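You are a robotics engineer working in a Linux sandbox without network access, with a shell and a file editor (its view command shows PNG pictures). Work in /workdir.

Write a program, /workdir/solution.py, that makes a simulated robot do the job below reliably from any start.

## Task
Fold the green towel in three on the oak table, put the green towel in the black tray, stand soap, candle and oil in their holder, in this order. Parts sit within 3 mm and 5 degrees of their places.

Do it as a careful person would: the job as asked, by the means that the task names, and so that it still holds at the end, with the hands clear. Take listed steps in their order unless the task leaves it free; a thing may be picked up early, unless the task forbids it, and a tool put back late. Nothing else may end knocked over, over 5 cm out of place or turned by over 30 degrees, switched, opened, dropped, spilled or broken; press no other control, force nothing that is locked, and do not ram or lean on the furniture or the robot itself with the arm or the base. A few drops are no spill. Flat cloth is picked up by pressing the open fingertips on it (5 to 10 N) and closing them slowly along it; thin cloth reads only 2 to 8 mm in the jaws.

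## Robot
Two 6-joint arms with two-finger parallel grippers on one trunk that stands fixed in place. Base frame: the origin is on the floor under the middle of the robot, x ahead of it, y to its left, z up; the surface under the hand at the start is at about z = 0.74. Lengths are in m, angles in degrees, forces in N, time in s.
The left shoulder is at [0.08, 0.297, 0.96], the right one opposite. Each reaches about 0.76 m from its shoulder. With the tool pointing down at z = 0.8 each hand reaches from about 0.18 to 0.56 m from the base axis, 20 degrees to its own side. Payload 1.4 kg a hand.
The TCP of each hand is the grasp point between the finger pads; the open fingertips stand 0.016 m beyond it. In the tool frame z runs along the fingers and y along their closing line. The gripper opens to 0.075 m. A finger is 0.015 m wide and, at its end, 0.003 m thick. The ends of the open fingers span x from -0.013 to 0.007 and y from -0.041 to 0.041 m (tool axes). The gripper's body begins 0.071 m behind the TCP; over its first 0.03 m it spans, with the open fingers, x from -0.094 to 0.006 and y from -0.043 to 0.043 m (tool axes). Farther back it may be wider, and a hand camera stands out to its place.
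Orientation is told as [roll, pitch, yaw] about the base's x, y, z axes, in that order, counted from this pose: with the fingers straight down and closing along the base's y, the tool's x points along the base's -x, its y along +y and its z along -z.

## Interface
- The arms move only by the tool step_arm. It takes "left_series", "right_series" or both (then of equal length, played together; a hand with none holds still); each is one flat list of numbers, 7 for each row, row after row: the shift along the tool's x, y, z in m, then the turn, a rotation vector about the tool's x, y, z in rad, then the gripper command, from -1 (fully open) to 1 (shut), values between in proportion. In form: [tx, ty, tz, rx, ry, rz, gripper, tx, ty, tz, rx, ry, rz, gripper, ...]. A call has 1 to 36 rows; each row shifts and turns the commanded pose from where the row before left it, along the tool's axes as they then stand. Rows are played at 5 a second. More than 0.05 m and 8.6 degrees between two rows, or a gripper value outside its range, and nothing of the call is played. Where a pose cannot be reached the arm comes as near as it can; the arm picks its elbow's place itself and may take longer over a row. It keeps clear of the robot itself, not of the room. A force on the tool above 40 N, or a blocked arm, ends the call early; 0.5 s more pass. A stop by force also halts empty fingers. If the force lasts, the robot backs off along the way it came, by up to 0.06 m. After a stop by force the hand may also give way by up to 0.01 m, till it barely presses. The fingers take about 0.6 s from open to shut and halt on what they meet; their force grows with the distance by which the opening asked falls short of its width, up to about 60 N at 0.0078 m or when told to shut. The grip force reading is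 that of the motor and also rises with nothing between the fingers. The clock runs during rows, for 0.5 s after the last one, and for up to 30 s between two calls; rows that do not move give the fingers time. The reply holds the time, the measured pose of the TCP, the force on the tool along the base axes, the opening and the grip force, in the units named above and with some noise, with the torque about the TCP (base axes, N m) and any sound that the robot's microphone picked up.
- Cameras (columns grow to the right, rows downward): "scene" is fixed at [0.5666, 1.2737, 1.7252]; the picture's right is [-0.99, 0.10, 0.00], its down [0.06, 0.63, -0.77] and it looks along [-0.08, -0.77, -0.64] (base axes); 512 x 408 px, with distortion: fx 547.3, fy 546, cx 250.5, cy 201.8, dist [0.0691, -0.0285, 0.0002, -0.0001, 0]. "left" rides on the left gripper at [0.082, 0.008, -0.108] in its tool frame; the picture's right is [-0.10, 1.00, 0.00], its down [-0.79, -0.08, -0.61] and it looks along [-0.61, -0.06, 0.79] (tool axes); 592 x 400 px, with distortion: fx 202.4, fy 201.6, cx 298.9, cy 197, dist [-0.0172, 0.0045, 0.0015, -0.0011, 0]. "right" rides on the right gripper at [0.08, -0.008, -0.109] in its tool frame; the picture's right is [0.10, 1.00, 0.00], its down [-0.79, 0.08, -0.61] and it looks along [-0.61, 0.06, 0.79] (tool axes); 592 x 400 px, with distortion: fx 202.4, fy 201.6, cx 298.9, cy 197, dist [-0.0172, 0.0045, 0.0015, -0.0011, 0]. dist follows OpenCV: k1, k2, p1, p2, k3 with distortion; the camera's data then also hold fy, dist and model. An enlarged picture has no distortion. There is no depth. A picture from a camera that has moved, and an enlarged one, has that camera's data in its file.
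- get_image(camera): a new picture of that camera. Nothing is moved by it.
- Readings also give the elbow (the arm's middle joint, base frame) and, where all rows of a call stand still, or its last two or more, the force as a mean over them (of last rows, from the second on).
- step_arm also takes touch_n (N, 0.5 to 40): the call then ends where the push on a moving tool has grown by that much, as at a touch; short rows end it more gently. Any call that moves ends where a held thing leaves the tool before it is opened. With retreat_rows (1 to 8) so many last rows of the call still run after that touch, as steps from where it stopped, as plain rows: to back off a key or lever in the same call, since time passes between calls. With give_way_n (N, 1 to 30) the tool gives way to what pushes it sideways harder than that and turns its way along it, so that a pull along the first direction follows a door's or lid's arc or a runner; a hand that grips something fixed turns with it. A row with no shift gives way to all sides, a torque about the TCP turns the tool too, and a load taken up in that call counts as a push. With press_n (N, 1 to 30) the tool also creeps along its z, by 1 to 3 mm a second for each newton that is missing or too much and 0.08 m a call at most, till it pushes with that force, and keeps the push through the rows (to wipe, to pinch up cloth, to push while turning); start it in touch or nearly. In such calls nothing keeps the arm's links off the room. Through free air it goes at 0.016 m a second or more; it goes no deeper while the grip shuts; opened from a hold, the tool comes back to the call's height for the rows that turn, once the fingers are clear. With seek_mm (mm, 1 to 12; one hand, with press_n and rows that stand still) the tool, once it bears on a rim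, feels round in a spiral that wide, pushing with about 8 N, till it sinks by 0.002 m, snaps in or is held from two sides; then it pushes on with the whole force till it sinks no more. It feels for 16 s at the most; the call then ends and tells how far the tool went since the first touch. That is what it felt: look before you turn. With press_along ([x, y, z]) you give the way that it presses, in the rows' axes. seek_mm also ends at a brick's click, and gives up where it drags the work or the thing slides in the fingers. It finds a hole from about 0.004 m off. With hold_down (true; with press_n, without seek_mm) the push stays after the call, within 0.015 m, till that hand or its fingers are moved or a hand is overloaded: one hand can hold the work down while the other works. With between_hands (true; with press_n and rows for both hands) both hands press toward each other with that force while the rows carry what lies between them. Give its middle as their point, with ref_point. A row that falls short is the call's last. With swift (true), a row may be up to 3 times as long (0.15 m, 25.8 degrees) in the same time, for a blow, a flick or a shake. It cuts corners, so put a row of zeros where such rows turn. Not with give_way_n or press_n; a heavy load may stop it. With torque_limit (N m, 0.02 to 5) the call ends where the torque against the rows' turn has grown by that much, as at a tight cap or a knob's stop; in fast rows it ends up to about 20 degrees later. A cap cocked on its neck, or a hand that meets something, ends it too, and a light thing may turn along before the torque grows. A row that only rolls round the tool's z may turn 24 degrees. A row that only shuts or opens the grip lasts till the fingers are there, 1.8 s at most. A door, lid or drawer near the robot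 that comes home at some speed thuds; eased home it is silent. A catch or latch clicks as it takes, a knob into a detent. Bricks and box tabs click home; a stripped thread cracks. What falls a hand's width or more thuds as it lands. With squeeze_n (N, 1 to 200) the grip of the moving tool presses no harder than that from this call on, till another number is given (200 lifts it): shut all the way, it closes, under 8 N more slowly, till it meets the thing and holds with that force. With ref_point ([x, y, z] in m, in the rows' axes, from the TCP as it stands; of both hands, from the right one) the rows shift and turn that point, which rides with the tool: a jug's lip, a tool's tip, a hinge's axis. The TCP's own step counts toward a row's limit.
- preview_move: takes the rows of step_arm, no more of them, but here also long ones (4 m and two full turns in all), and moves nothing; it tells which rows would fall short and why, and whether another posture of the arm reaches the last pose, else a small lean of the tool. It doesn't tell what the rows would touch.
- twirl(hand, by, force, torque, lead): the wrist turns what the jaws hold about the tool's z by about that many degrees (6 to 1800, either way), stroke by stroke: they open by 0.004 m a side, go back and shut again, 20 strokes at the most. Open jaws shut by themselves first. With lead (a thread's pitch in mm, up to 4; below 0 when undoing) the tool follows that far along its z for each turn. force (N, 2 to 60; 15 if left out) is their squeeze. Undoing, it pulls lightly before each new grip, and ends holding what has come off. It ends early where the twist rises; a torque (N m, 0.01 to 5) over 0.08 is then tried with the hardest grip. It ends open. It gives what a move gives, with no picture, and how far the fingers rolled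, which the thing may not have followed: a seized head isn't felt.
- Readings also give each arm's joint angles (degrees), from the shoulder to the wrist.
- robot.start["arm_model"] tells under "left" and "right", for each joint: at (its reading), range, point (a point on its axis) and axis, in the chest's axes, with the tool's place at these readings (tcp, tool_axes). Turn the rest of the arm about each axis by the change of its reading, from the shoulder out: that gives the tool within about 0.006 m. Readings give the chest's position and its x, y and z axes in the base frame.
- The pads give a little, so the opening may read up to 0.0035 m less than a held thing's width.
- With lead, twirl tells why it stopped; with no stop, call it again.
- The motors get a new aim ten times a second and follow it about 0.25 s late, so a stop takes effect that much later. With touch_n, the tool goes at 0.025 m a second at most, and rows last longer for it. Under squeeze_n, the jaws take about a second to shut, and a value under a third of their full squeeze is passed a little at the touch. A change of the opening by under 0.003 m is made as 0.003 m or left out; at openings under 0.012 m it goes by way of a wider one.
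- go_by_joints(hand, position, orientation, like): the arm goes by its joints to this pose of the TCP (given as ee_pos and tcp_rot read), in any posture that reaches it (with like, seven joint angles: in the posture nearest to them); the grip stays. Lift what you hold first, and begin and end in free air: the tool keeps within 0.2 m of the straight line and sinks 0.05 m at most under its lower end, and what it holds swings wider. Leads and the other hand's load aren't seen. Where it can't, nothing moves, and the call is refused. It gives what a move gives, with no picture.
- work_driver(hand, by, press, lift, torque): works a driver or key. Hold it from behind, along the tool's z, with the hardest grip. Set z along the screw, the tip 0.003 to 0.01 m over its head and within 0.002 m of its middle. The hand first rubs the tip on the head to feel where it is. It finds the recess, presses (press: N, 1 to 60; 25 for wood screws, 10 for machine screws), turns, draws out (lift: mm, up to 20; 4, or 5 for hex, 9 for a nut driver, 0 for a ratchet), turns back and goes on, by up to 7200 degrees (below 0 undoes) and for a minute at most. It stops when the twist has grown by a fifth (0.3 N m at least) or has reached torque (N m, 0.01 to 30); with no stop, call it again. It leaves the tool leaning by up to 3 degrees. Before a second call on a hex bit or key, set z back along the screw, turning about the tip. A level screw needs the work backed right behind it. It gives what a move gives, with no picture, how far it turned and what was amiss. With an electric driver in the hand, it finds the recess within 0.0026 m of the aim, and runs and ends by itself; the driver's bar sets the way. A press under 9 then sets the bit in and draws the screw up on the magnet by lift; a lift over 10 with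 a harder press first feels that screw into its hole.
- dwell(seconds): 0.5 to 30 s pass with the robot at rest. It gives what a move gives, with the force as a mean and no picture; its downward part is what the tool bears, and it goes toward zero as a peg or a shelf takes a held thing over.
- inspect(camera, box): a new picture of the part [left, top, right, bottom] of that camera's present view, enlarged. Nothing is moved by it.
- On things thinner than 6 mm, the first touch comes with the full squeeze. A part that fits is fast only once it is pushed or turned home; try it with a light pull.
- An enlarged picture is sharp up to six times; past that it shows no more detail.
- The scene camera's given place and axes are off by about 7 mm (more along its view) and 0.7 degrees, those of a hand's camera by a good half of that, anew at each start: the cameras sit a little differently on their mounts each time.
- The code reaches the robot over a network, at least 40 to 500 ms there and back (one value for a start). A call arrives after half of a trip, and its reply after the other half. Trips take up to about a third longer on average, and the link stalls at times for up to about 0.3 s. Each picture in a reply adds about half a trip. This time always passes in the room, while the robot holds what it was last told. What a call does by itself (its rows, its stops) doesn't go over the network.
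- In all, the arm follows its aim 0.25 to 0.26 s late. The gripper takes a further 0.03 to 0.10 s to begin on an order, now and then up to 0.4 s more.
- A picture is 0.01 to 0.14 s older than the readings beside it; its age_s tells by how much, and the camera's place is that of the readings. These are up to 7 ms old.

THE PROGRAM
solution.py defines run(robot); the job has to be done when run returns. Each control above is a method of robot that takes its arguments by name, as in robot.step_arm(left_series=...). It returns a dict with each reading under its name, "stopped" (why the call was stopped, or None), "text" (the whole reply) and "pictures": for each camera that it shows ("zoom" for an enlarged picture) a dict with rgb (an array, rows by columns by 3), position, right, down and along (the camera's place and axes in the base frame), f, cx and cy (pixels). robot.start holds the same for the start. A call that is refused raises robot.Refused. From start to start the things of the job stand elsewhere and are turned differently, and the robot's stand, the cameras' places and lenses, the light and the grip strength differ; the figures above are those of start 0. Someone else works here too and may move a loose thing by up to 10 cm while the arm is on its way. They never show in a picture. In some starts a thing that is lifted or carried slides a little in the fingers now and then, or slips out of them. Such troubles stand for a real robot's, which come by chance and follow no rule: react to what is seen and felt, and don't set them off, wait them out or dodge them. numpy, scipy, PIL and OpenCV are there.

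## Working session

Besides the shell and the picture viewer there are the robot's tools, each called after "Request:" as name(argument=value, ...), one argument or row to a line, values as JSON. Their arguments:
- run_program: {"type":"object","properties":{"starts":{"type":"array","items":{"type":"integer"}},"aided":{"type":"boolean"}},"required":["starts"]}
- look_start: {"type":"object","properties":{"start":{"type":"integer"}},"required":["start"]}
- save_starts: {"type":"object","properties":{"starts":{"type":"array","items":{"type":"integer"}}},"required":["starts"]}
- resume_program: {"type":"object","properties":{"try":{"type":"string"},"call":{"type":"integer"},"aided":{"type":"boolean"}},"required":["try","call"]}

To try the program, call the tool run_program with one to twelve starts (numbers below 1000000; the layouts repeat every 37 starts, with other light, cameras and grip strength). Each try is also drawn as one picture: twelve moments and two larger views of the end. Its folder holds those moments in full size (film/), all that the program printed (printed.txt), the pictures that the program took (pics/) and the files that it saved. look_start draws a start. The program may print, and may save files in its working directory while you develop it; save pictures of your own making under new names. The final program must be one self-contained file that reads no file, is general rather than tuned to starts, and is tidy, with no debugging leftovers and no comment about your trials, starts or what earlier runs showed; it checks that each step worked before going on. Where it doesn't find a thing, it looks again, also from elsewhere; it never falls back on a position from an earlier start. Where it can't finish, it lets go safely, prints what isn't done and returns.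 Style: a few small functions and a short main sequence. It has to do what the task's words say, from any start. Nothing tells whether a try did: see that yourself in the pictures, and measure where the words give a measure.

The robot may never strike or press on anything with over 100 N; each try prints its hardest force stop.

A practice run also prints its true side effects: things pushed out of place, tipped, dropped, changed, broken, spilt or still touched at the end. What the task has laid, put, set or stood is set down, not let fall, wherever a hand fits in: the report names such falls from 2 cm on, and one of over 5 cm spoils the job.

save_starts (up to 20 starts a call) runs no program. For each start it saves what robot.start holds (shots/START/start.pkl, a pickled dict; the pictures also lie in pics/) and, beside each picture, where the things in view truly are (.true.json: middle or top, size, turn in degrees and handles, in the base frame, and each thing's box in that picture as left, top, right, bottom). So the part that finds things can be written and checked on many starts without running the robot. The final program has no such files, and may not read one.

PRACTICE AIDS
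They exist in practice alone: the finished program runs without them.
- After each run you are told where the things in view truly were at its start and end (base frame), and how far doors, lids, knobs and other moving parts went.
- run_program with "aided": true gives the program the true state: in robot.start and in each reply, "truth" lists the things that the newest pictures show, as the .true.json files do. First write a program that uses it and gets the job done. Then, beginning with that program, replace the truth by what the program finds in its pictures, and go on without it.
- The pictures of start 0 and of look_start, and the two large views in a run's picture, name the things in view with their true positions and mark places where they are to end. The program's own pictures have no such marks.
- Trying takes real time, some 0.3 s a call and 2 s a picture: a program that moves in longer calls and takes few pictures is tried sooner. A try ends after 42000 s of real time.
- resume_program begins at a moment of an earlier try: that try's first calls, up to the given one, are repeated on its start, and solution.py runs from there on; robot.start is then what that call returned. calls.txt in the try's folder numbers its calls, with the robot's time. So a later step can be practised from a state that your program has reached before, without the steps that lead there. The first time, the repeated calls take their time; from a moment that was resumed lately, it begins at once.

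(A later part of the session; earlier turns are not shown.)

Request:
run_program(
  starts=[19,24,26,12],
  aided=true,
)

```text
start 19: the program ran to its end; ended at 136 s after 75 calls; force stops 0; side effects: guest towel is still touched; picture: runs/013_start19/film.png
truly, at the start (base frame, m): green towel middle [0.542, 0.024, 0.771], its own corners [[0.433, 0.098, 0.744], [0.535, 0.091, 0.743], [0.67, -0.049, 0.743], [0.543, 0.086, 0.761]], 18% lying open; oak table top [0.535, 0.02, 0.74], turned 90.0 degrees; guest tray top [0.411, -0.373, 0.745], turned -69.0 degrees; stone holder middle [0.498, 0.36, 0.755], turned 26.0 degrees; guest soap middle [0.306, 0.487, 0.77], turned 32.0 degrees; votive candle middle [0.403, 0.526, 0.767], turned 161.0 degrees; bath oil middle [0.297, 0.278, 0.782], turned 68.0 degrees
truly, at the end (base frame, m): green towel middle [0.365, -0.095, 0.922], its own corners [[0.369, -0.326, 1.015], [0.435, -0.106, 0.86], [0.34, 0.121, 0.934], [0.354, 0.096, 1.004]], 25% lying open; oak table top [0.535, 0.02, 0.74], turned 90.0 degrees; guest tray top [0.411, -0.373, 0.745], turned -69.0 degrees; stone holder middle [0.498, 0.36, 0.755], turned 26.0 degrees; guest soap middle [0.306, 0.487, 0.77], turned 32.0 degrees; votive candle middle [0.403, 0.526, 0.767], turned 161.0 degrees; bath oil middle [0.297, 0.278, 0.782], turned 68.0 degrees; black tray middle [0.411, -0.373, 0.751], turned -69.0 degrees
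EXC

start 24: the program ran to its end; ended at 108 s after 67 calls; force stops 0; side effects: guest towel is still touched; picture: runs/013_start24/film.png
truly, at the start (base frame, m): green towel middle [0.46, 0.047, 0.766], its own corners [[0.345, 0.109, 0.748], [0.44, 0.112, 0.743], [0.586, -0.03, 0.743], [0.456, 0.113, 0.747]], 20% lying open; oak table top [0.485, 0.07, 0.74], turned 90.0 degrees; guest tray top [0.352, -0.344, 0.745], turned -95.0 degrees; stone holder middle [0.45, 0.545, 0.755], turned 66.0 degrees; guest soap middle [0.367, 0.377, 0.77], turned -162.0 degrees; votive candle middle [0.289, 0.521, 0.767], turned 123.0 degrees; bath oil middle [0.2, 0.476, 0.782], turned 176.0 degrees; black tray middle [0.352, -0.344, 0.751], turned -95.0 degrees
truly, at the end (base frame, m): green towel middle [0.421, -0.323, 0.932], its own corners [[0.48, -0.279, 0.825], [0.392, -0.358, 0.752], [0.438, -0.385, 0.811], [0.447, -0.255, 0.987]], 14% lying open; oak table top [0.485, 0.07, 0.74], turned 90.0 degrees; guest tray top [0.352, -0.344, 0.745], turned -95.0 degrees; stone holder middle [0.45, 0.545, 0.755], turned 66.0 degrees; guest soap middle [0.367, 0.377, 0.77], turned -162.0 degrees; votive candle middle [0.289, 0.521, 0.767], turned 123.0 degrees; bath oil middle [0.2, 0.476, 0.782], turned 176.0 degrees; black tray middle [0.352, -0.344, 0.751], turned -95.0 degrees
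EXC

start 26: the program ran to its end; ended at 106 s after 67 calls; force stops 0; side effects: guest towel is still touched; picture: runs/013_start26/film.png
truly, at the start (base frame, m): green towel middle [0.476, -0.023, 0.763], its own corners [[0.377, 0.067, 0.749], [0.475, 0.031, 0.744], [0.567, -0.144, 0.743], [0.505, 0.032, 0.743]], 25% lying open; oak table top [0.485, -0.03, 0.74], turned 90.0 degrees; guest tray top [0.454, -0.39, 0.745], turned -109.0 degrees; stone holder middle [0.53, 0.456, 0.755], turned 40.0 degrees; guest soap middle [0.304, 0.257, 0.77], turned 95.0 degrees; votive candle middle [0.456, 0.267, 0.767], turned 12.0 degrees; bath oil middle [0.391, 0.318, 0.782], turned 170.0 degrees; black pebble middle [0.309, 0.831, 0.748], turned -93.0 degrees
truly, at the end (base frame, m): green towel middle [0.451, -0.281, 0.93], its own corners [[0.432, -0.244, 1.102], [0.479, -0.173, 0.839], [0.471, -0.317, 0.749], [0.453, -0.219, 0.94]], 11% lying open; oak table top [0.485, -0.03, 0.74], turned 90.0 degrees; stone holder middle [0.53, 0.456, 0.755], turned 40.0 degrees; guest soap middle [0.304, 0.257, 0.77], turned 95.0 degrees; votive candle middle [0.456, 0.267, 0.767], turned 12.0 degrees; bath oil middle [0.391, 0.318, 0.782], turned 170.0 degrees; black tray middle [0.454, -0.39, 0.751], turned -109.0 degrees
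EXC

start 12: the program ran to its end; ended at 113 s after 65 calls; force stops 0; side effects: guest towel is still touched; picture: runs/013_start12/film.png
truly, at the start (base frame, m): green towel middle [0.524, -0.047, 0.769], its own corners [[0.459, 0.063, 0.743], [0.543, -0.007, 0.743], [0.587, -0.179, 0.743], [0.603, -0.001, 0.744]], 19% lying open; oak table top [0.535, -0.08, 0.74], turned 90.0 degrees; guest tray top [0.466, -0.406, 0.745], turned -83.0 degrees; stone holder middle [0.476, 0.332, 0.755], turned -138.0 degrees; guest soap middle [0.291, 0.345, 0.77], turned 80.0 degrees; votive candle middle [0.333, 0.243, 0.767], turned -171.0 degrees; bath oil middle [0.349, 0.348, 0.782], turned 150.0 degrees
truly, at the end (base frame, m): green towel middle [0.43, -0.288, 0.912], its own corners [[0.506, -0.26, 0.815], [0.395, -0.22, 0.743], [0.438, -0.318, 0.787], [0.406, -0.258, 0.97]], 12% lying open; oak table top [0.535, -0.08, 0.74], turned 90.0 degrees; guest tray top [0.466, -0.406, 0.745], turned -83.0 degrees; stone holder middle [0.476, 0.332, 0.755], turned -138.0 degrees; guest soap middle [0.291, 0.345, 0.77], turned 80.0 degrees; votive candle middle [0.333, 0.243, 0.767], turned -171.0 degrees; bath oil middle [0.349, 0.348, 0.782], turned 150.0 degrees; black tray middle [0.466, -0.406, 0.751], turned -83.0 degrees
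EXC
```

```bash
cd /workdir && ls -la . dev runs && wc -l p*.py dev/*.py 2>/dev/null
```

```text
.:
total 88
drwxr-xr-x  9 agent agent  4096 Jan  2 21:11 .
drwxr-xr-x 22 root  root   4096 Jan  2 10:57 ..
drwxr-xr-x  2 agent agent  4096 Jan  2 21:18 __pycache__
drwxr-xr-x  2 agent agent  4096 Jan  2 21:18 dev
drwxr-xr-x  2 agent agent  4096 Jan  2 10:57 pics
drwxr-xr-x 29 agent agent  4096 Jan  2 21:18 runs
drwxr-xr-x 39 agent agent  4096 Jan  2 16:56 shots
-rw-r--r--  1 agent agent 48244 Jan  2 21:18 solution.py
drwxr-xr-x  3 agent agent  4096 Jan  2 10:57 start0
drwxr-xr-x  2 agent agent  4096 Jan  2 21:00 tmp

dev:
total 168
drwxr-xr-x 2 agent agent  4096 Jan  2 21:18 .
drwxr-xr-x 9 agent agent  4096 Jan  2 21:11 ..
-rw-r--r-- 1 agent agent  3628 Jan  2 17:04 base.py
-rwxr-xr-x 1 agent agent   114 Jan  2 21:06 build.sh
-rw-r--r-- 1 agent agent  2517 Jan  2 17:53 calib_data.py
-rw-r--r-- 1 agent agent  2392 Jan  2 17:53 calib_fit.py
-rw-r--r-- 1 agent agent  3653 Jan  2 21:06 dbg.py
-rw-r--r-- 1 agent agent  2161 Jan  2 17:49 e1.py
-rw-r--r-- 1 agent agent  5406 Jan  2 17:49 exp.py
-rw-r--r-- 1 agent agent   880 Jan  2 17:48 msheet.py
-rw-r--r-- 1 agent agent  1699 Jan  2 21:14 off.py
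-rw-r--r-- 1 agent agent 10448 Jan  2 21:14 p0_core.py
-rw-r--r-- 1 agent agent  8826 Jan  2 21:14 p1_arm.py
-rw-r--r-- 1 agent agent  8264 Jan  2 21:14 p2_things.py
-rw-r--r-- 1 agent agent  6728 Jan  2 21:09 p3_calib.py
-rw-r--r-- 1 agent agent  4448 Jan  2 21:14 p4_cell.py
-rw-r--r-- 1 agent agent  2434 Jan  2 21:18 p5_towel.py
-rw-r--r-- 1 agent agent   927 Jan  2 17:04 sheet.py
-rw-r--r-- 1 agent agent  1018 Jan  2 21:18 show.py
-rw-r--r-- 1 agent agent  2040 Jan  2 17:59 stats.py
-rw-r--r-- 1 agent agent   891 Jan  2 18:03 stats2.py
-rw-r--r-- 1 agent agent   746 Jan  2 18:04 t1.py
-rw-r--r-- 1 agent agent   599 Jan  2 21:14 t10.py
-rw-r--r-- 1 agent agent  1369 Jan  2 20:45 t2.py
-rw-r--r-- 1 agent agent   366 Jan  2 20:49 t3.py
-rw-r--r-- 1 agent agent  1956 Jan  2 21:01 t4.py
-rw-r--r-- 1 agent agent  3544 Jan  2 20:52 t5.py
-rw-r--r-- 1 agent agent  2529 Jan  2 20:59 t6.py
-rw-r--r-- 1 agent agent  2840 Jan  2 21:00 t7.py
-rw-r--r-- 1 agent agent  1490 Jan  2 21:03 t8.py
-rw-r--r-- 1 agent agent  1262 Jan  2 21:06 t9.py
-rw-r--r-- 1 agent agent   978 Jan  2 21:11 x1.py
-rw-r--r-- 1 agent agent  3443 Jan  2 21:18 x2.py

runs:
total 116
drwxr-xr-x 29 agent agent 4096 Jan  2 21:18 .
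drwxr-xr-x  9 agent agent 4096 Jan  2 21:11 ..
drwxr-xr-x  3 agent agent 4096 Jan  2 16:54 002_start1
drwxr-xr-x  4 agent agent 4096 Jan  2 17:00 004_start0
drwxr-xr-x  4 agent agent 4096 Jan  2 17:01 005_start0
drwxr-xr-x  4 agent agent 4096 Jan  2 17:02 006_start0
drwxr-xr-x  4 agent agent 4096 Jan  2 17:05 007_start0
drwxr-xr-x  4 agent agent 4096 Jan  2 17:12 008_start0
drwxr-xr-x  4 agent agent 4096 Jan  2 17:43 009_start0
drwxr-xr-x  4 agent agent 4096 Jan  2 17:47 010_start0
drwxr-xr-x  4 agent agent 4096 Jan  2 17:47 010_start15
drwxr-xr-x  4 agent agent 4096 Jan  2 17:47 010_start19
drwxr-xr-x  4 agent agent 4096 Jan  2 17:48 010_start26
drwxr-xr-x  4 agent agent 4096 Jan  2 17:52 011_start0
drwxr-xr-x  4 agent agent 4096 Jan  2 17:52 011_start20
drwxr-xr-x  4 agent agent 4096 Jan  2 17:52 011_start31
drwxr-xr-x  4 agent agent 4096 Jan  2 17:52 011_start7
drwxr-xr-x  4 agent agent 4096 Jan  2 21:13 012_start0
drwxr-xr-x  4 agent agent 4096 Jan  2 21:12 012_start14
drwxr-xr-x  4 agent agent 4096 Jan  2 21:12 012_start2
drwxr-xr-x  4 agent agent 4096 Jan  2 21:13 012_start20
drwxr-xr-x  4 agent agent 4096 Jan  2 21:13 012_start24
drwxr-xr-x  4 agent agent 4096 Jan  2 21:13 012_start29
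drwxr-xr-x  4 agent agent 4096 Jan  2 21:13 012_start31
drwxr-xr-x  4 agent agent 4096 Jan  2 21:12 012_start8
drwxr-xr-x  4 agent agent 4096 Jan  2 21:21 013_start12
drwxr-xr-x  4 agent agent 4096 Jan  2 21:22 013_start19
drwxr-xr-x  4 agent agent 4096 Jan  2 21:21 013_start24
drwxr-xr-x  4 agent agent 4096 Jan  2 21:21 013_start26
  102 dev/base.py
   46 dev/calib_data.py
   42 dev/calib_fit.py
   59 dev/dbg.py
   36 dev/e1.py
  105 dev/exp.py
   15 dev/msheet.py
   31 dev/off.py
  269 dev/p0_core.py
  195 dev/p1_arm.py
  164 dev/p2_things.py
  128 dev/p3_calib.py
  115 dev/p4_cell.py
   49 dev/p5_towel.py
   15 dev/sheet.py
   14 dev/show.py
   29 dev/stats.py
   14 dev/stats2.py
   13 dev/t1.py
    9 dev/t10.py
   21 dev/t2.py
    7 dev/t3.py
   30 dev/t4.py
   56 dev/t5.py
   46 dev/t6.py
   44 dev/t7.py
   21 dev/t8.py
   22 dev/t9.py
   19 dev/x1.py
   57 dev/x2.py
 1773 total
```

```bash
cd /workdir && for s in 19 24 26 12; do echo "=== $s"; tail -n 32 runs/013_start$s/log.txt | cut -c1-260; done
```

```text
=== 19
    oil [-9.3  0.4] 61.4
STATE cal call 57
corridor -0.19313122176877395 0.2653726001728345
TOWEL heap [[0.432, 0.103, 0.744], [0.534, 0.097, 0.743], [0.671, -0.041, 0.743], [0.542, 0.092, 0.761]] 0.18 0.826
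  #60 t=97/86 R35 [0.459 0.097 0.799] w45.0 F[ 6  8 -2]   
  #61 t=98/90 R3 [0.46  0.098 0.778] w45.0 F[-5 -7  2]   
  #62 t=107/113 R17 [0.465 0.093 0.771] w6.5 F[-5 -4  9] {'press_n': 7}  
  #64 t=112/130 R23 [ 0.431 -0.03   1.356] w2.5 F[-2 -2 -5]   
  #65 t=116/144 R15 [ 0.428 -0.27   1.122] w2.5 F[3 1 3]   
TOWEL trail [[0.402, -0.222, 1.098], [0.49, -0.173, 0.82], [0.499, -0.091, 0.743], [0.477, -0.097, 0.783]] 0.16 1.105
  #68 t=123/166 L29 [ 0.495 -0.114  0.803] w45.0 F[-7  6  1]   
  #69 t=124/170 L3 [ 0.494 -0.118  0.779] w45.0 F[2 0 1]   
  #70 t=129/190 L17 [ 0.5   -0.133  0.772] w2.8 F[-4  4  9] {'press_n': 7}  
  #72 t=134/204 L18 [0.315 0.071 1.101] w2.8 F[  1 -17   1] R18 [ 0.301 -0.379  1.078] w2.5 F[ 1 15  2]   
TOWEL stretch [[0.32, -0.323, 1.088], [0.409, -0.101, 0.969], [0.291, 0.118, 1.022], [0.305, 0.095, 1.093]] 0.26 1.094
  #75 t=136/212 L18 [0.372 0.071 1.01 ] w2.5 F[ 1 -6  2] R18 [ 0.341 -0.37   0.997] w2.5 F[2 4 2]  stopped in row 8 (right hand): the arm was blocked; the commanded pose is now the measured one ['stops so far: 1']
Traceback (most recent call last):
  File "solution.py", line 978, in run
    try: experiment(Spy(robot))
         ~~~~~~~~~~^^^^^^^^^^^^
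  File "solution.py", line 1036, in experiment
    first_fold(cell, diagonal(cell))
                     ~~~~~~~~^^^^^^
  File "solution.py", line 1013, in diagonal
    carry({L: [[0.33, ys + 0.13, 1.0], [0.45, ys + 0.13, 0.87], [0.58, ys + 0.13, 0.80]], R: [[0.33, ys - 0.41, 1.0], [0.45, ys - 0.41, 0.87], [0.58, ys - 0.41, 0.80]]}, step=0.025)
    ~~~~~^^^^^^^^^^^^^^^^^^^^^^^^^^^^^^^^^^^^^^^^^^^^^^^^^^^^^^^^^^^^^^^^^^^^^^^^^^^^^^^^^^^^^^^^^^^^^^^^^^^^^^^^^^^^^^^^^^^^^^^^^^^^^^^^^^^^^^^^^^^^^^^^^^^^^^^^^^^^^^^^^^^^^^^^^^^^
  File "solution.py", line 898, in carry
    move(paths, step=step, rest=rest)
    ~~~~^^^^^^^^^^^^^^^^^^^^^^^^^^^^^
  File "solution.py", line 451, in move
    raise Failed("a move was stopped: " + stopped)
<run_path>.Failed: a move was stopped: stopped in row 8 (right hand): the arm was blocked; the commanded pose is now the measured one
=== 24
    soap [-4.2 -2.8] 0.6
    candle [-4.4 -3.1] 57.8
    oil [-4.4 -3.9] -1.9
STATE cal call 57
corridor -0.2175114670840018 0.36093762427403964
TOWEL heap [[0.344, 0.113, 0.748], [0.439, 0.117, 0.743], [0.586, -0.023, 0.743], [0.455, 0.118, 0.747]] 0.2 0.819
  #60 t=89/106 R27 [0.365 0.108 0.795] w45.0 F[0 1 1]   
  #61 t=90/109 R3 [0.36  0.108 0.772] w45.0 F[4 3 0]   
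  #62 t=99/145 R17 [0.355 0.104 0.761] w2.9 F[ 3  0 10] {'press_n': 7}  
  #64 t=104/160 R21 [ 0.399 -0.017  1.36 ] w2.5 F[0 2 1]   
  #65 t=108/169 R15 [ 0.419 -0.272  1.118] w2.4 F[-3  0 -2]   
TOWEL trail [[0.476, -0.303, 0.822], [0.397, -0.35, 0.752], [0.446, -0.411, 0.82], [0.449, -0.259, 0.982]] 0.15 1.133
Traceback (most recent call last):
  File "solution.py", line 978, in run
    try: experiment(Spy(robot))
         ~~~~~~~~~~^^^^^^^^^^^^
  File "solution.py", line 1036, in experiment
    first_fold(cell, diagonal(cell))
                     ~~~~~~~~^^^^^^
  File "solution.py", line 1010, in diagonal
    tip_pinch(L, k[2], R.tip - k[2], tag='pinch c2')
    ~~~~~~~~~^^^^^^^^^^^^^^^^^^^^^^^^^^^^^^^^^^^^^^^
  File "solution.py", line 998, in tip_pinch
    pinch({arm: T}); handshot(arm, tag)
    ~~~~~^^^^^^^^^^
  File "solution.py", line 915, in pinch
    travel({arm: shifted(T, 0.03 * UP) for arm, T in arms_poses.items()})
                 ~~~~~~~^^^^^^^^^^^^^^
  File "solution.py", line 77, in shifted
    return pose(T[:3, 3] + by, T[:3, :3])
                ~^^^^^^^
TypeError: 'NoneType' object is not subscriptable
=== 26
    soap [-9.6  4.4] -0.6
    candle [-9.2  3.4] -12.4
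    oil [-9.8  3.5] -0.3
STATE cal call 57
corridor -0.21969776510653027 0.23373781667835844
TOWEL heap [[0.376, 0.07, 0.749], [0.475, 0.035, 0.744], [0.568, -0.139, 0.743], [0.505, 0.036, 0.743]] 0.25 0.803
  #60 t=87/102 R25 [0.397 0.07  0.798] w45.0 F[-1  0  2]   
  #61 t=88/106 R3 [0.394 0.07  0.776] w45.0 F[1 1 3]   
  #62 t=97/146 R17 [0.387 0.067 0.768] w3.7 F[ 0 -2 10] {'press_n': 7}  
  #64 t=102/162 R21 [ 0.395 -0.016  1.367] w3.4 F[-1 -1 -3]   
  #65 t=106/172 R15 [ 0.427 -0.269  1.123] w3.4 F[1 0 0]   
TOWEL trail [[0.435, -0.24, 1.102], [0.483, -0.181, 0.837], [0.46, -0.328, 0.75], [0.453, -0.216, 0.941]] 0.1 1.111
Traceback (most recent call last):
  File "solution.py", line 978, in run
    try: experiment(Spy(robot))
         ~~~~~~~~~~^^^^^^^^^^^^
  File "solution.py", line 1036, in experiment
    first_fold(cell, diagonal(cell))
                     ~~~~~~~~^^^^^^
  File "solution.py", line 1010, in diagonal
    tip_pinch(L, k[2], R.tip - k[2], tag='pinch c2')
    ~~~~~~~~~^^^^^^^^^^^^^^^^^^^^^^^^^^^^^^^^^^^^^^^
  File "solution.py", line 998, in tip_pinch
    pinch({arm: T}); handshot(arm, tag)
    ~~~~~^^^^^^^^^^
  File "solution.py", line 915, in pinch
    travel({arm: shifted(T, 0.03 * UP) for arm, T in arms_poses.items()})
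                 ~~~~~~~^^^^^^^^^^^^^^
  File "solution.py", line 77, in shifted
    return pose(T[:3, 3] + by, T[:3, :3])
                ~^^^^^^^
TypeError: 'NoneType' object is not subscriptable
=== 12
    soap [-10.5   0.2] -0.2
    candle [-9.6  0.6] -12.1
    oil [-10.   -1.1] 6.0
STATE cal call 55
corridor -0.2646062453369574 0.22443983552149127
TOWEL heap [[0.458, 0.068, 0.743], [0.543, -0.001, 0.743], [0.589, -0.173, 0.743], [0.603, 0.005, 0.744]] 0.19 0.812
  #58 t=97/112 R34 [0.477 0.044 0.797] w45.0 F[-8 -6  1]   
  #59 t=98/118 R4 [0.479 0.048 0.774] w45.0 F[-4 -3  5]   
  #60 t=104/143 R17 [0.478 0.042 0.768] w2.7 F[-4 -4 10] {'press_n': 7}  
  #62 t=109/161 R22 [ 0.425 -0.035  1.353] w2.7 F[-2 -2 -5]   
  #63 t=113/171 R15 [ 0.421 -0.275  1.119] w2.4 F[-3  0 -4]   
TOWEL trail [[0.507, -0.331, 0.822], [0.397, -0.216, 0.743], [0.421, -0.397, 0.798], [0.408, -0.27, 0.968]] 0.13 1.118
Traceback (most recent call last):
  File "solution.py", line 978, in run
    try: experiment(Spy(robot))
         ~~~~~~~~~~^^^^^^^^^^^^
  File "solution.py", line 1036, in experiment
    first_fold(cell, diagonal(cell))
                     ~~~~~~~~^^^^^^
  File "solution.py", line 1010, in diagonal
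    tip_pinch(L, k[2], R.tip - k[2], tag='pinch c2')
    ~~~~~~~~~^^^^^^^^^^^^^^^^^^^^^^^^^^^^^^^^^^^^^^^
  File "solution.py", line 998, in tip_pinch
    pinch({arm: T}); handshot(arm, tag)
    ~~~~~^^^^^^^^^^
  File "solution.py", line 915, in pinch
    travel({arm: shifted(T, 0.03 * UP) for arm, T in arms_poses.items()})
                 ~~~~~~~^^^^^^^^^^^^^^
  File "solution.py", line 77, in shifted
    return pose(T[:3, 3] + by, T[:3, :3])
                ~^^^^^^^
TypeError: 'NoneType' object is not subscriptable
```

```bash
cd /workdir && cat dev/p0_core.py dev/p1_arm.py
```

```text
"""Fold the towel in three, lay it in the tray, then stand soap, candle and oil in their holder."""
from functools import cached_property
from itertools import chain, product

import cv2
import numpy as np
from scipy import ndimage, optimize
from scipy.spatial.transform import Rotation

TABLE = 0.74
TABLE_SIZE = (0.69, 1.18)
TRAY_SIZE = (0.359, 0.229)
TRAY_FLOOR, TRAY_RIM = TABLE + 0.005, TABLE + 0.022
UP = np.array([0.0, 0.0, 1.0])
DOWN = np.diag([-1.0, 1.0, -1.0])
rad = np.radians


class Failed(Exception):
    """A step did not work."""


# ---------------------------------------------------------------- geometry

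def norm(v):
    return float(np.linalg.norm(v))


def unit(v):
    return np.asarray(v, float) / max(norm(v), 1e-12)


def heading(angle):
    return np.array([np.cos(angle), np.sin(angle), 0.0])


def azimuth(v):
    return float(np.arctan2(v[1], v[0]))


def wrap(angle, period=2 * np.pi):
    return (angle + period / 2) % period - period / 2


def at(point, z):
    return np.array([point[0], point[1], z], float)


def turn(vector):
    return cv2.Rodrigues(np.array(vector, float))[0]


def turn_between(a, b):
    return Rotation.from_matrix(a[:3, :3].T @ b[:3, :3]).as_rotvec()


def pose(p, R=np.eye(3)):
    T = np.eye(4)
    T[:3, :3], T[:3, 3] = R, p
    return T


def motion(x):
    """The pose given by a shift and a rotation vector."""
    return pose(x[:3], turn(x[3:6]))


def upright(p, yaw):
    return pose(p, turn(yaw * UP))


def inverse(T):
    return pose(-T[:3, :3].T @ T[:3, 3], T[:3, :3].T)


def shifted(T, by):
    return pose(T[:3, 3] + by, T[:3, :3])


def blend(a, b, share):
    return pose(a[:3, 3] + share * (b[:3, 3] - a[:3, 3]), a[:3, :3] @ turn(share * turn_between(a, b)))


def apply(T, points):
    return np.asarray(points, float) @ T[:3, :3].T + T[:3, 3]


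def tool(yaw, tilt=0.0, toward=None):
    """Tool axes: fingers down, turned by yaw, then leaning by tilt so that they point toward an azimuth."""
    toward = yaw if toward is None else toward
    return turn(tilt * heading(toward - np.pi / 2)) @ turn(yaw * UP) @ DOWN


def outside(T, size, points):
    """Signed distance in the plane from a rectangle to points; below zero inside it."""
    d = np.abs(apply(inverse(T), points)[..., :2]) - np.array(size[:2]) / 2
    return np.linalg.norm(np.maximum(d, 0), axis=-1) + np.minimum(d.max(-1), 0)


def ring(radius, z, centre=(0, 0), count=32):
    a = np.linspace(0, 2 * np.pi, count, endpoint=False)
    return np.column_stack([centre[0] + radius * np.cos(a), centre[1] + radius * np.sin(a), np.full(count, z)])


def rectangle(size, z=0.0, centre=(0, 0)):
    return np.array([[centre[0] + a * size[0] / 2, centre[1] + b * size[1] / 2, z]
                     for a, b in ((1, 1), (-1, 1), (-1, -1), (1, -1))])


def along_loop(loop, step):
    """Points spread along a closed polygon, and its direction at each."""
    points, ways = [], []
    for a, b in zip(loop, np.roll(loop, -1, 0)):
        count = max(1, round(norm(b - a) / step))
        points += [a + (b - a) * (i + 0.5) / count for i in range(count)]
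        ways += [unit(b - a)] * count
    return np.array(points), np.array(ways)


# ---------------------------------------------------------------- kinematics

UPPER_ARM, FOREARM, WRIST_DROP = 0.264, 0.25224, 0.074
WRIST = np.array([-0.044, 0.0, -0.1663])
FOREARM_KINK = rad(13.76)


def joints_for(shoulder, T):
    """Joint angles for a tool pose, and the degrees left to the nearest limit (below zero: out of reach)."""
    w = apply(T, WRIST) - shoulder
    swing = azimuth(w)
    M = turn(-swing * UP) @ T[:3, :3]
    pitch = np.arctan2(-M[0, 2], -M[2, 2])
    r = np.hypot(w[0], w[1]) - 0.02 + WRIST_DROP * np.sin(pitch)
    h = w[2] + WRIST_DROP * np.cos(pitch)
    c = (r * r + h * h - UPPER_ARM ** 2 - FOREARM ** 2) / (2 * UPPER_ARM * FOREARM)
    bend = np.arccos(np.clip(c, -1, 1))
    lift = np.arctan2(r, h) - np.arctan2(FOREARM * np.sin(bend), UPPER_ARM + FOREARM * np.cos(bend))
    q = np.array([swing, lift, bend, wrap(np.pi + pitch - lift - bend - FOREARM_KINK),
                  np.arcsin(np.clip(M[1, 2], -1, 1)), np.arctan2(-M[1, 0], M[1, 1])])
    degrees = np.degrees(q)
    slack = min((degrees - [-140, -60, 12, -88, -88, -118]).min(), ([140, 118, 146, 88, 88, 118] - degrees).min())
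    return q, slack - 100 * max(abs(c) - 1, 0)


def pose_for(shoulder, q):
    pitch = q[1] + q[2] + q[3] + FOREARM_KINK - np.pi
    r = 0.02 + UPPER_ARM * np.sin(q[1]) + FOREARM * np.sin(q[1] + q[2]) - WRIST_DROP * np.sin(pitch)
    h = UPPER_ARM * np.cos(q[1]) + FOREARM * np.cos(q[1] + q[2]) - WRIST_DROP * np.cos(pitch)
    R = turn(q[0] * UP) @ turn([0, pitch, 0]) @ turn([q[4], 0, 0]) @ turn(q[5] * UP) @ DOWN
    return pose(shoulder + r * heading(q[0]) + h * UP - R @ WRIST, R)


# ---------------------------------------------------------------- pictures

WOOD = np.array([1.0, 0.72, 0.42])


def pose_of_picture(picture):
    axes = np.column_stack([picture[key] for key in ("right", "down", "along")])
    return pose(picture["position"], Rotation.from_matrix(axes).as_matrix())


class View:
    """A picture with its camera model and the colour classes of its pixels."""

    def __init__(self, picture, gains=1.0):
        self.rgb = (picture["rgb"] * (np.ones(3) * gains / 255)).astype(np.float32)
        self.size = np.array(self.rgb.shape[1::-1])
        self.stated = self.T = pose_of_picture(picture)
        self.f = np.array([picture["f"], picture.get("fy", picture["f"])], float)
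        self.c = np.array([picture["cx"], picture["cy"]], float)
        self.dist = np.array(picture.get("dist", np.zeros(5)), float)
        self.hidden = np.zeros(self.rgb.shape[:2], bool)

    def pixels(self, points, T=None):
        local = apply(inverse(self.T if T is None else T), points)
        x, y = np.moveaxis(local[..., :2] / np.maximum(local[..., 2:], 1e-3), -1, 0)
        k1, k2, p1, p2, k3 = self.dist
        r2 = np.minimum(x * x + y * y, 4.0)
        gain = 1 + r2 * (k1 + r2 * (k2 + r2 * k3))
        near = r2 < 4.0
        u = x * gain + near * (2 * p1 * x * y + p2 * (r2 + 2 * x * x))
        v = y * gain + near * (2 * p2 * x * y + p1 * (r2 + 2 * y * y))
        return np.stack([u, v], -1) * self.f + self.c

    def rays(self, pixels):
        plain = (np.asarray(pixels, float) - self.c) / self.f
        flat = cv2.undistortPoints(plain.reshape(-1, 1, 2), np.eye(3), self.dist).reshape(plain.shape)
        return np.concatenate([flat, np.ones_like(flat[..., :1])], -1) @ self.T[:3, :3].T

    def on_plane(self, pixels, z=TABLE):
        rays = self.rays(pixels)
        return self.T[:3, 3] + rays * (z - self.T[2, 3]) / np.minimum(rays[..., 2:], -1e-3)

    def shows(self, pixels, border=0):
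        return np.all((pixels >= border) & (pixels <= self.size - 1 - border), axis=-1)

    def scale(self, point):
        """Pixels per metre at a point."""
        return self.f[0] / max(apply(inverse(self.T), point)[2], 0.02)

    def cover(self, points, border=0):
        """The pixels covered by the convex hull of some points, with a border so many pixels wide."""
        image = np.zeros(self.size[::-1], np.uint8)
        loop = cv2.convexHull(np.clip(self.pixels(points), -1e4, 1e4).round().astype(np.int32))
        cv2.fillConvexPoly(image, loop, 1)
        cv2.polylines(image, [loop], True, 1, int(np.clip(2 * border, 1, 250)))
        return image > 0

    @cached_property
    def smooth(self):
        return cv2.split(cv2.GaussianBlur(self.rgb, (0, 0), 0.7))

    @cached_property
    def hsv(self):
        return cv2.split(cv2.cvtColor(cv2.merge(self.smooth), cv2.COLOR_RGB2HSV))

    def mask(self, colour):
        h, s, v = self.hsv
        return {"wood": lambda: (h > 26) & (h < 40) & (s > 0.49) & (s < 0.75) & (v > 0.3),
                "stone": lambda: (h > 15) & (h < 55) & (s < 0.44) & (v > 0.45),
                "black": lambda: (v < 0.2) | ((s < 0.4) & (v < 0.62) & ((h < 50) | (s < 0.15))),
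                "towel": lambda: (h > 52) & (h < 170) & (s > 0.1) & (v > 0.08),
                "soap": lambda: (h > 265) & (h < 358) & (s > 0.12) & (s < 0.55) & (v > 0.2),
                "candle": lambda: ((h < 21) | (h > 355)) & (s > 0.58) & (v > 0.25),
                "oil": lambda: (h > 205) & (h < 262) & (s > 0.35) & (v > 0.12)}[colour]()

    def contrast(self, name):
        """An image in which the named thing is brighter than what lies round it; the own hand is left out."""
        r, g, b = self.smooth
        image = {"table": lambda: r - b, "tray": lambda: b - r, "holder": lambda: b, "soap": lambda: 2 * (b - g),
                 "candle": lambda: 2 * (0.72 * r - g), "oil": lambda: (b - 0.42 * r) / (r + b + 0.04)}[name]()
        return np.where(self.hidden, np.nan, image)


def sample(image, pixels):
    """Values of an image at pixels, zero outside of it."""
    pixels = np.clip(pixels, -1e4, 1e4).astype(np.float32)
    grid = pixels if pixels.ndim == 3 else pixels[None]
    values = cv2.remap(np.asarray(image, np.float32), grid, None, cv2.INTER_LINEAR)
    return values if pixels.ndim == 3 else values[0]


def plan_grid(T, half, step):
    """A square grid of points in the x-y plane of a pose; columns run along its x."""
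    line = np.arange(-round(half / step), round(half / step) + 1) * step
    x, y = np.meshgrid(line, line)
    return apply(T, np.stack([x, y, 0 * x], -1))


def white_balance(picture):
    """Gains that give the oak its usual colour in this camera."""
    view = View(picture)
    colours = sample(view.rgb, view.pixels(plan_grid(pose([0.53, -0.1, TABLE]), 0.25, 0.005))).reshape(-1, 3)
    oak = colours[(colours[:, 0] > 1.5 * colours[:, 2]) & (colours[:, 0] > 1.15 * colours[:, 1]) & (colours[:, 0] > 0.3)]
    return WOOD / np.median(oak / oak[:, :1], axis=0) if len(oak) > 50 else np.ones(3)


def blobs(mask, least):
    """Pixel lists of a mask's connected parts, the largest first."""
    count, labels, stats, _ = cv2.connectedComponentsWithStats(mask.astype(np.uint8))
    order = sorted(range(1, count), key=lambda i: -stats[i, cv2.CC_STAT_AREA])
    return [np.argwhere(labels == i)[:, ::-1].astype(float) for i in order if stats[i, cv2.CC_STAT_AREA] >= least]


def hull_middle(pixels):
    """Centre and area of the convex hull of some pixels."""
    m = cv2.moments(cv2.convexHull((pixels - pixels[0]).astype(np.float32)))
    return pixels[0] + np.array([m["m10"], m["m01"]]) / max(m["m00"], 1e-9), m["m00"]


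# ---------------------------------------------------------------- cameras and arms

TIP, WIDEST = 0.016, 0.075
CAMERA_PLACE = np.array([0.081, 0.0, -0.109])
USUAL_SAG = rad([0.3, 0.25, 0.6, 0.3])


class Camera:
    """Takes pictures and gives them their calibrated pose."""

    def __init__(self, robot, name, leeway):
        self.robot, self.name = robot, name
        self.leeway, self.errors = leeway, np.zeros(len(leeway))
        self.first = pose_of_picture(robot.start["pictures"][name])
        self.gains = white_balance(robot.start["pictures"][name])

    def look(self):
        return self.view_of(self.robot.get_image(camera=self.name)["pictures"][self.name])

    def zoom(self, view, points):
        """An enlarged picture of the part of the present view that holds some points."""
        pixels = np.clip(view.pixels(points), 0, view.size - 1)
        half = (view.size - 1) / 2 * np.clip((np.ptp(pixels, axis=0) / view.size).max(), 1 / 6, 1)
        middle = np.clip((pixels.min(0) + pixels.max(0)) / 2, half, view.size - 1 - half)
        reply = self.robot.inspect(camera=self.name, box=[int(v) for v in np.r_[middle - half, middle + half]])
        return self.view_of(reply["pictures"]["zoom"], view)

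    def view_of(self, picture, whole=None):
        view = View(picture, self.gains)
        view.source, view.lens = self, (whole or view).stated
        view.T = self.camera_pose(view)
        return view


class SceneCamera(Camera):
    def __init__(self, robot):
        super().__init__(robot, "scene", np.r_[0.007, 0.007, 0.012, rad([0.7, 0.7, 0.7, 1.5])])

    def camera_pose(self, view):
        return upright(0, self.errors[6]) @ self.first @ motion(self.errors) @ inverse(self.first) @ view.stated


def gravity_loads(q):
    """How hard gravity turns the four joints that carry the hand, each on a scale of about one."""
    pitch = q[1] + q[2] + q[3] + FOREARM_KINK - np.pi
    hand = -0.8 * np.sin(pitch) - 0.1 * np.cos(pitch)
    fore = np.sin(q[1] + q[2]) + 0.35 * hand
    return np.array([np.sin(q[1]) + 0.6 * fore, fore, hand, -np.sin(q[4]) * np.cos(pitch)])


def hand_parts(width):
    """The two fingers and the body of the gripper, as corners of convex shapes in the tool frame."""
    finger = np.array([[x, width / 2 + y, z] for z, xs, thick in (
        (TIP, (-0.011, 0.005), 0.003), (-0.04, (-0.025, 0.011), 0.017), (-0.064, (-0.03, 0.011), 0.021))
        for x in xs for y in (0, thick)])
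    return finger, finger * [1, -1, 1], np.array(list(product((-0.094, 0.01), (-0.043, 0.043), (-0.067, -0.1))))


class Arm(Camera):
    """An arm with its hand camera. Its errors are those of the joints, their sag, the camera and the shoulder."""

    def __init__(self, robot, name):
        super().__init__(robot, name, np.r_[rad([1.0] * 3 + [2.0] * 3), rad([0.3] * 4), [0.005] * 3, rad([0.4] * 3),
                                            [0.002] * 3, rad([0.4, 0.9, 0.3])])
        self.side = 1 if name == "left" else -1
        self.shoulder = np.array([0.06, 0.3 * self.side, 0.96])
        self.opening = WIDEST
        self.take(robot.start)
        self.mount = inverse(self.read) @ self.first

    def take(self, reply):
        axes = Rotation.from_euler("xyz", reply[self.name + "_tcp_rot"], degrees=True).as_matrix() @ DOWN
        self.read = pose(reply[self.name + "_ee_pos"], axes)
        self.width = reply[self.name + "_grip_width"]

    def slip(self, q):
        return self.errors[:6] + np.r_[0, (USUAL_SAG + self.errors[6:10]) * gravity_loads(q), 0]

    def stand(self):
        return pose(self.shoulder) @ motion(self.errors[16:]) @ pose(-self.shoulder)

    def to_true(self, read):
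        q = joints_for(self.shoulder, read)[0]
        return self.stand() @ pose_for(self.shoulder, q + self.slip(q))

    def to_read(self, T):
        q = joints_for(self.shoulder, inverse(self.stand()) @ T)[0]
        return pose_for(self.shoulder, q - self.slip(q))

    @property
    def T(self):
        return self.to_true(self.read)

    @property
    def tip(self):
        return apply(self.T, TIP * UP)

    def hand_pose(self, view):
        return self.to_true(view.lens @ inverse(self.mount))

    def camera_pose(self, view):
        on_mount = pose(CAMERA_PLACE) @ motion(self.errors[10:16]) @ pose(-CAMERA_PLACE) @ self.mount
        return self.hand_pose(view) @ on_mount @ inverse(view.lens) @ view.stated

    def view_of(self, picture, whole=None):
        view = super().view_of(picture, whole)
        view.hand = self.hand_pose(view)
        view.hidden = np.any([view.cover(apply(view.hand, part), view.f[0] / 60) for part in hand_parts(self.width)], 0)
        return view

    def slack(self, T):
        return joints_for(self.shoulder, T)[1]

    def bearing(self, point):
        return azimuth(point - self.shoulder)

    def balls(self, T):
        """Balls (x, y, z, radius) that enclose the arm in a pose."""
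        q = joints_for(self.shoulder, T)[0]
        out = heading(q[0])
        elbow = self.shoulder + (0.02 + UPPER_ARM * np.sin(q[1])) * out + UPPER_ARM * np.cos(q[1]) * UP
        wrist = elbow + FOREARM * (np.sin(q[1] + q[2]) * out + np.cos(q[1] + q[2]) * UP)
        links = np.vstack([np.linspace(self.shoulder, elbow, 5), np.linspace(elbow, wrist, 6)[1:]])
        hand = apply(T, [WRIST, [-0.044, 0, -0.1], [-0.005, 0, -0.045], [0, 0, 0], [0.03, 0, -0.12], CAMERA_PLACE])
        return np.column_stack([np.vstack([links, hand]), [0.045] * 10 + [0.05, 0.065, 0.045, 0.025, 0.03, 0.03]])

    def leaning(self, point, yaw=None, least=0, slack=8):
        """The pose with the fingertips at a point, leaning outward no more than it must; None out of reach."""
        toward = self.bearing(point)
        for tilt in rad(np.arange(least, 125, 2.0)):
            T = pose(point, tool(toward if yaw is None else yaw, tilt, toward)) @ pose(-TIP * UP)
            if self.slack(T) >= slack:
                return T
        return None

    def parked(self):
        return self.leaning(self.shoulder + 0.25 * heading(self.side * rad(100)) + 0.05 * UP, least=16)

    def arc(self, T, start=None):
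        """Poses on the way to a pose on which all joints turn evenly."""
        a, b = (joints_for(self.shoulder, end)[0] for end in (self.T if start is None else start, T))
        return [pose_for(self.shoulder, q) for q in np.linspace(a, b, 13)[1:]]


def gap_between(a, b):
    return float((np.linalg.norm(a[:, None, :3] - b[:, :3], axis=-1) - a[:, None, 3] - b[:, 3]).min())


# ---------------------------------------------------------------- motion

def play(rows, **options):
    """Play rows of (pose as read, opening) for one arm or both; returns why it stopped early, or None."""
    last = {arm: arm.read for arm in rows}
    for first in range(0, len(next(iter(rows.values()))), 36):
        series = {arm: [] for arm in rows}
        for arm in rows:
            for T, arm.opening in rows[arm][first:first + 36]:
                series[arm] += [*apply(inverse(last[arm]), T[:3, 3]), *turn_between(last[arm], T),
                                np.clip(1 - 2 * arm.opening / WIDEST, -1, 1)]
                last[arm] = T
        reply = arm.robot.step_arm(**{a.name + "_series": [float(v) for v in series[a]] for a in rows}, **options)
        for arm in rows:
            arm.take(reply)
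        if reply["stopped"]:
            return reply["stopped"]
    return None


def move(paths, step=0.04, rest=0, **options):
    """Take one arm, or both in step, through lists of true poses, by rows no longer than step."""
    stations = {arm: [arm.read] + [arm.to_read(T) for T in path] for arm, path in paths.items()}
    lengths = np.max([[max(norm(b[:3, 3] - a[:3, 3]) / step, norm(turn_between(a, b)) / min(0.14, 5 * step), 1e-6)
                       for a, b in zip(poses, poses[1:])] for poses in stations.values()], axis=0)
    marks = np.r_[0, np.cumsum(lengths)]
    places = np.interp(np.linspace(0, marks[-1], int(marks[-1]) + 2)[1:], marks, np.arange(len(marks)))
    legs = [(min(int(place), len(lengths) - 1), place) for place in np.r_[places, [places[-1]] * rest]]
    stopped = play({arm: [(blend(poses[i], poses[i + 1], place - i), arm.opening) for i, place in legs]
                    for arm, poses in stations.items()}, **options)
    if stopped:
        raise Failed("a move was stopped: " + stopped)


def settle(arm, T, within=0.001):
    """Go straight to a nearby pose, and make up for what the soft joints fall short by."""
    for _ in range(4):
        move({arm: [T]}, step=0.02, rest=1)
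        if norm(arm.T[:3, 3] - T[:3, 3]) < within:
            return


def set_jaws(arms, opening, rows=4, **options):
    return play({arm: [(arm.read, value) for value in np.linspace(min(arm.width, WIDEST), opening, rows + 1)[1:]]
                 for arm in arms}, **options)
```

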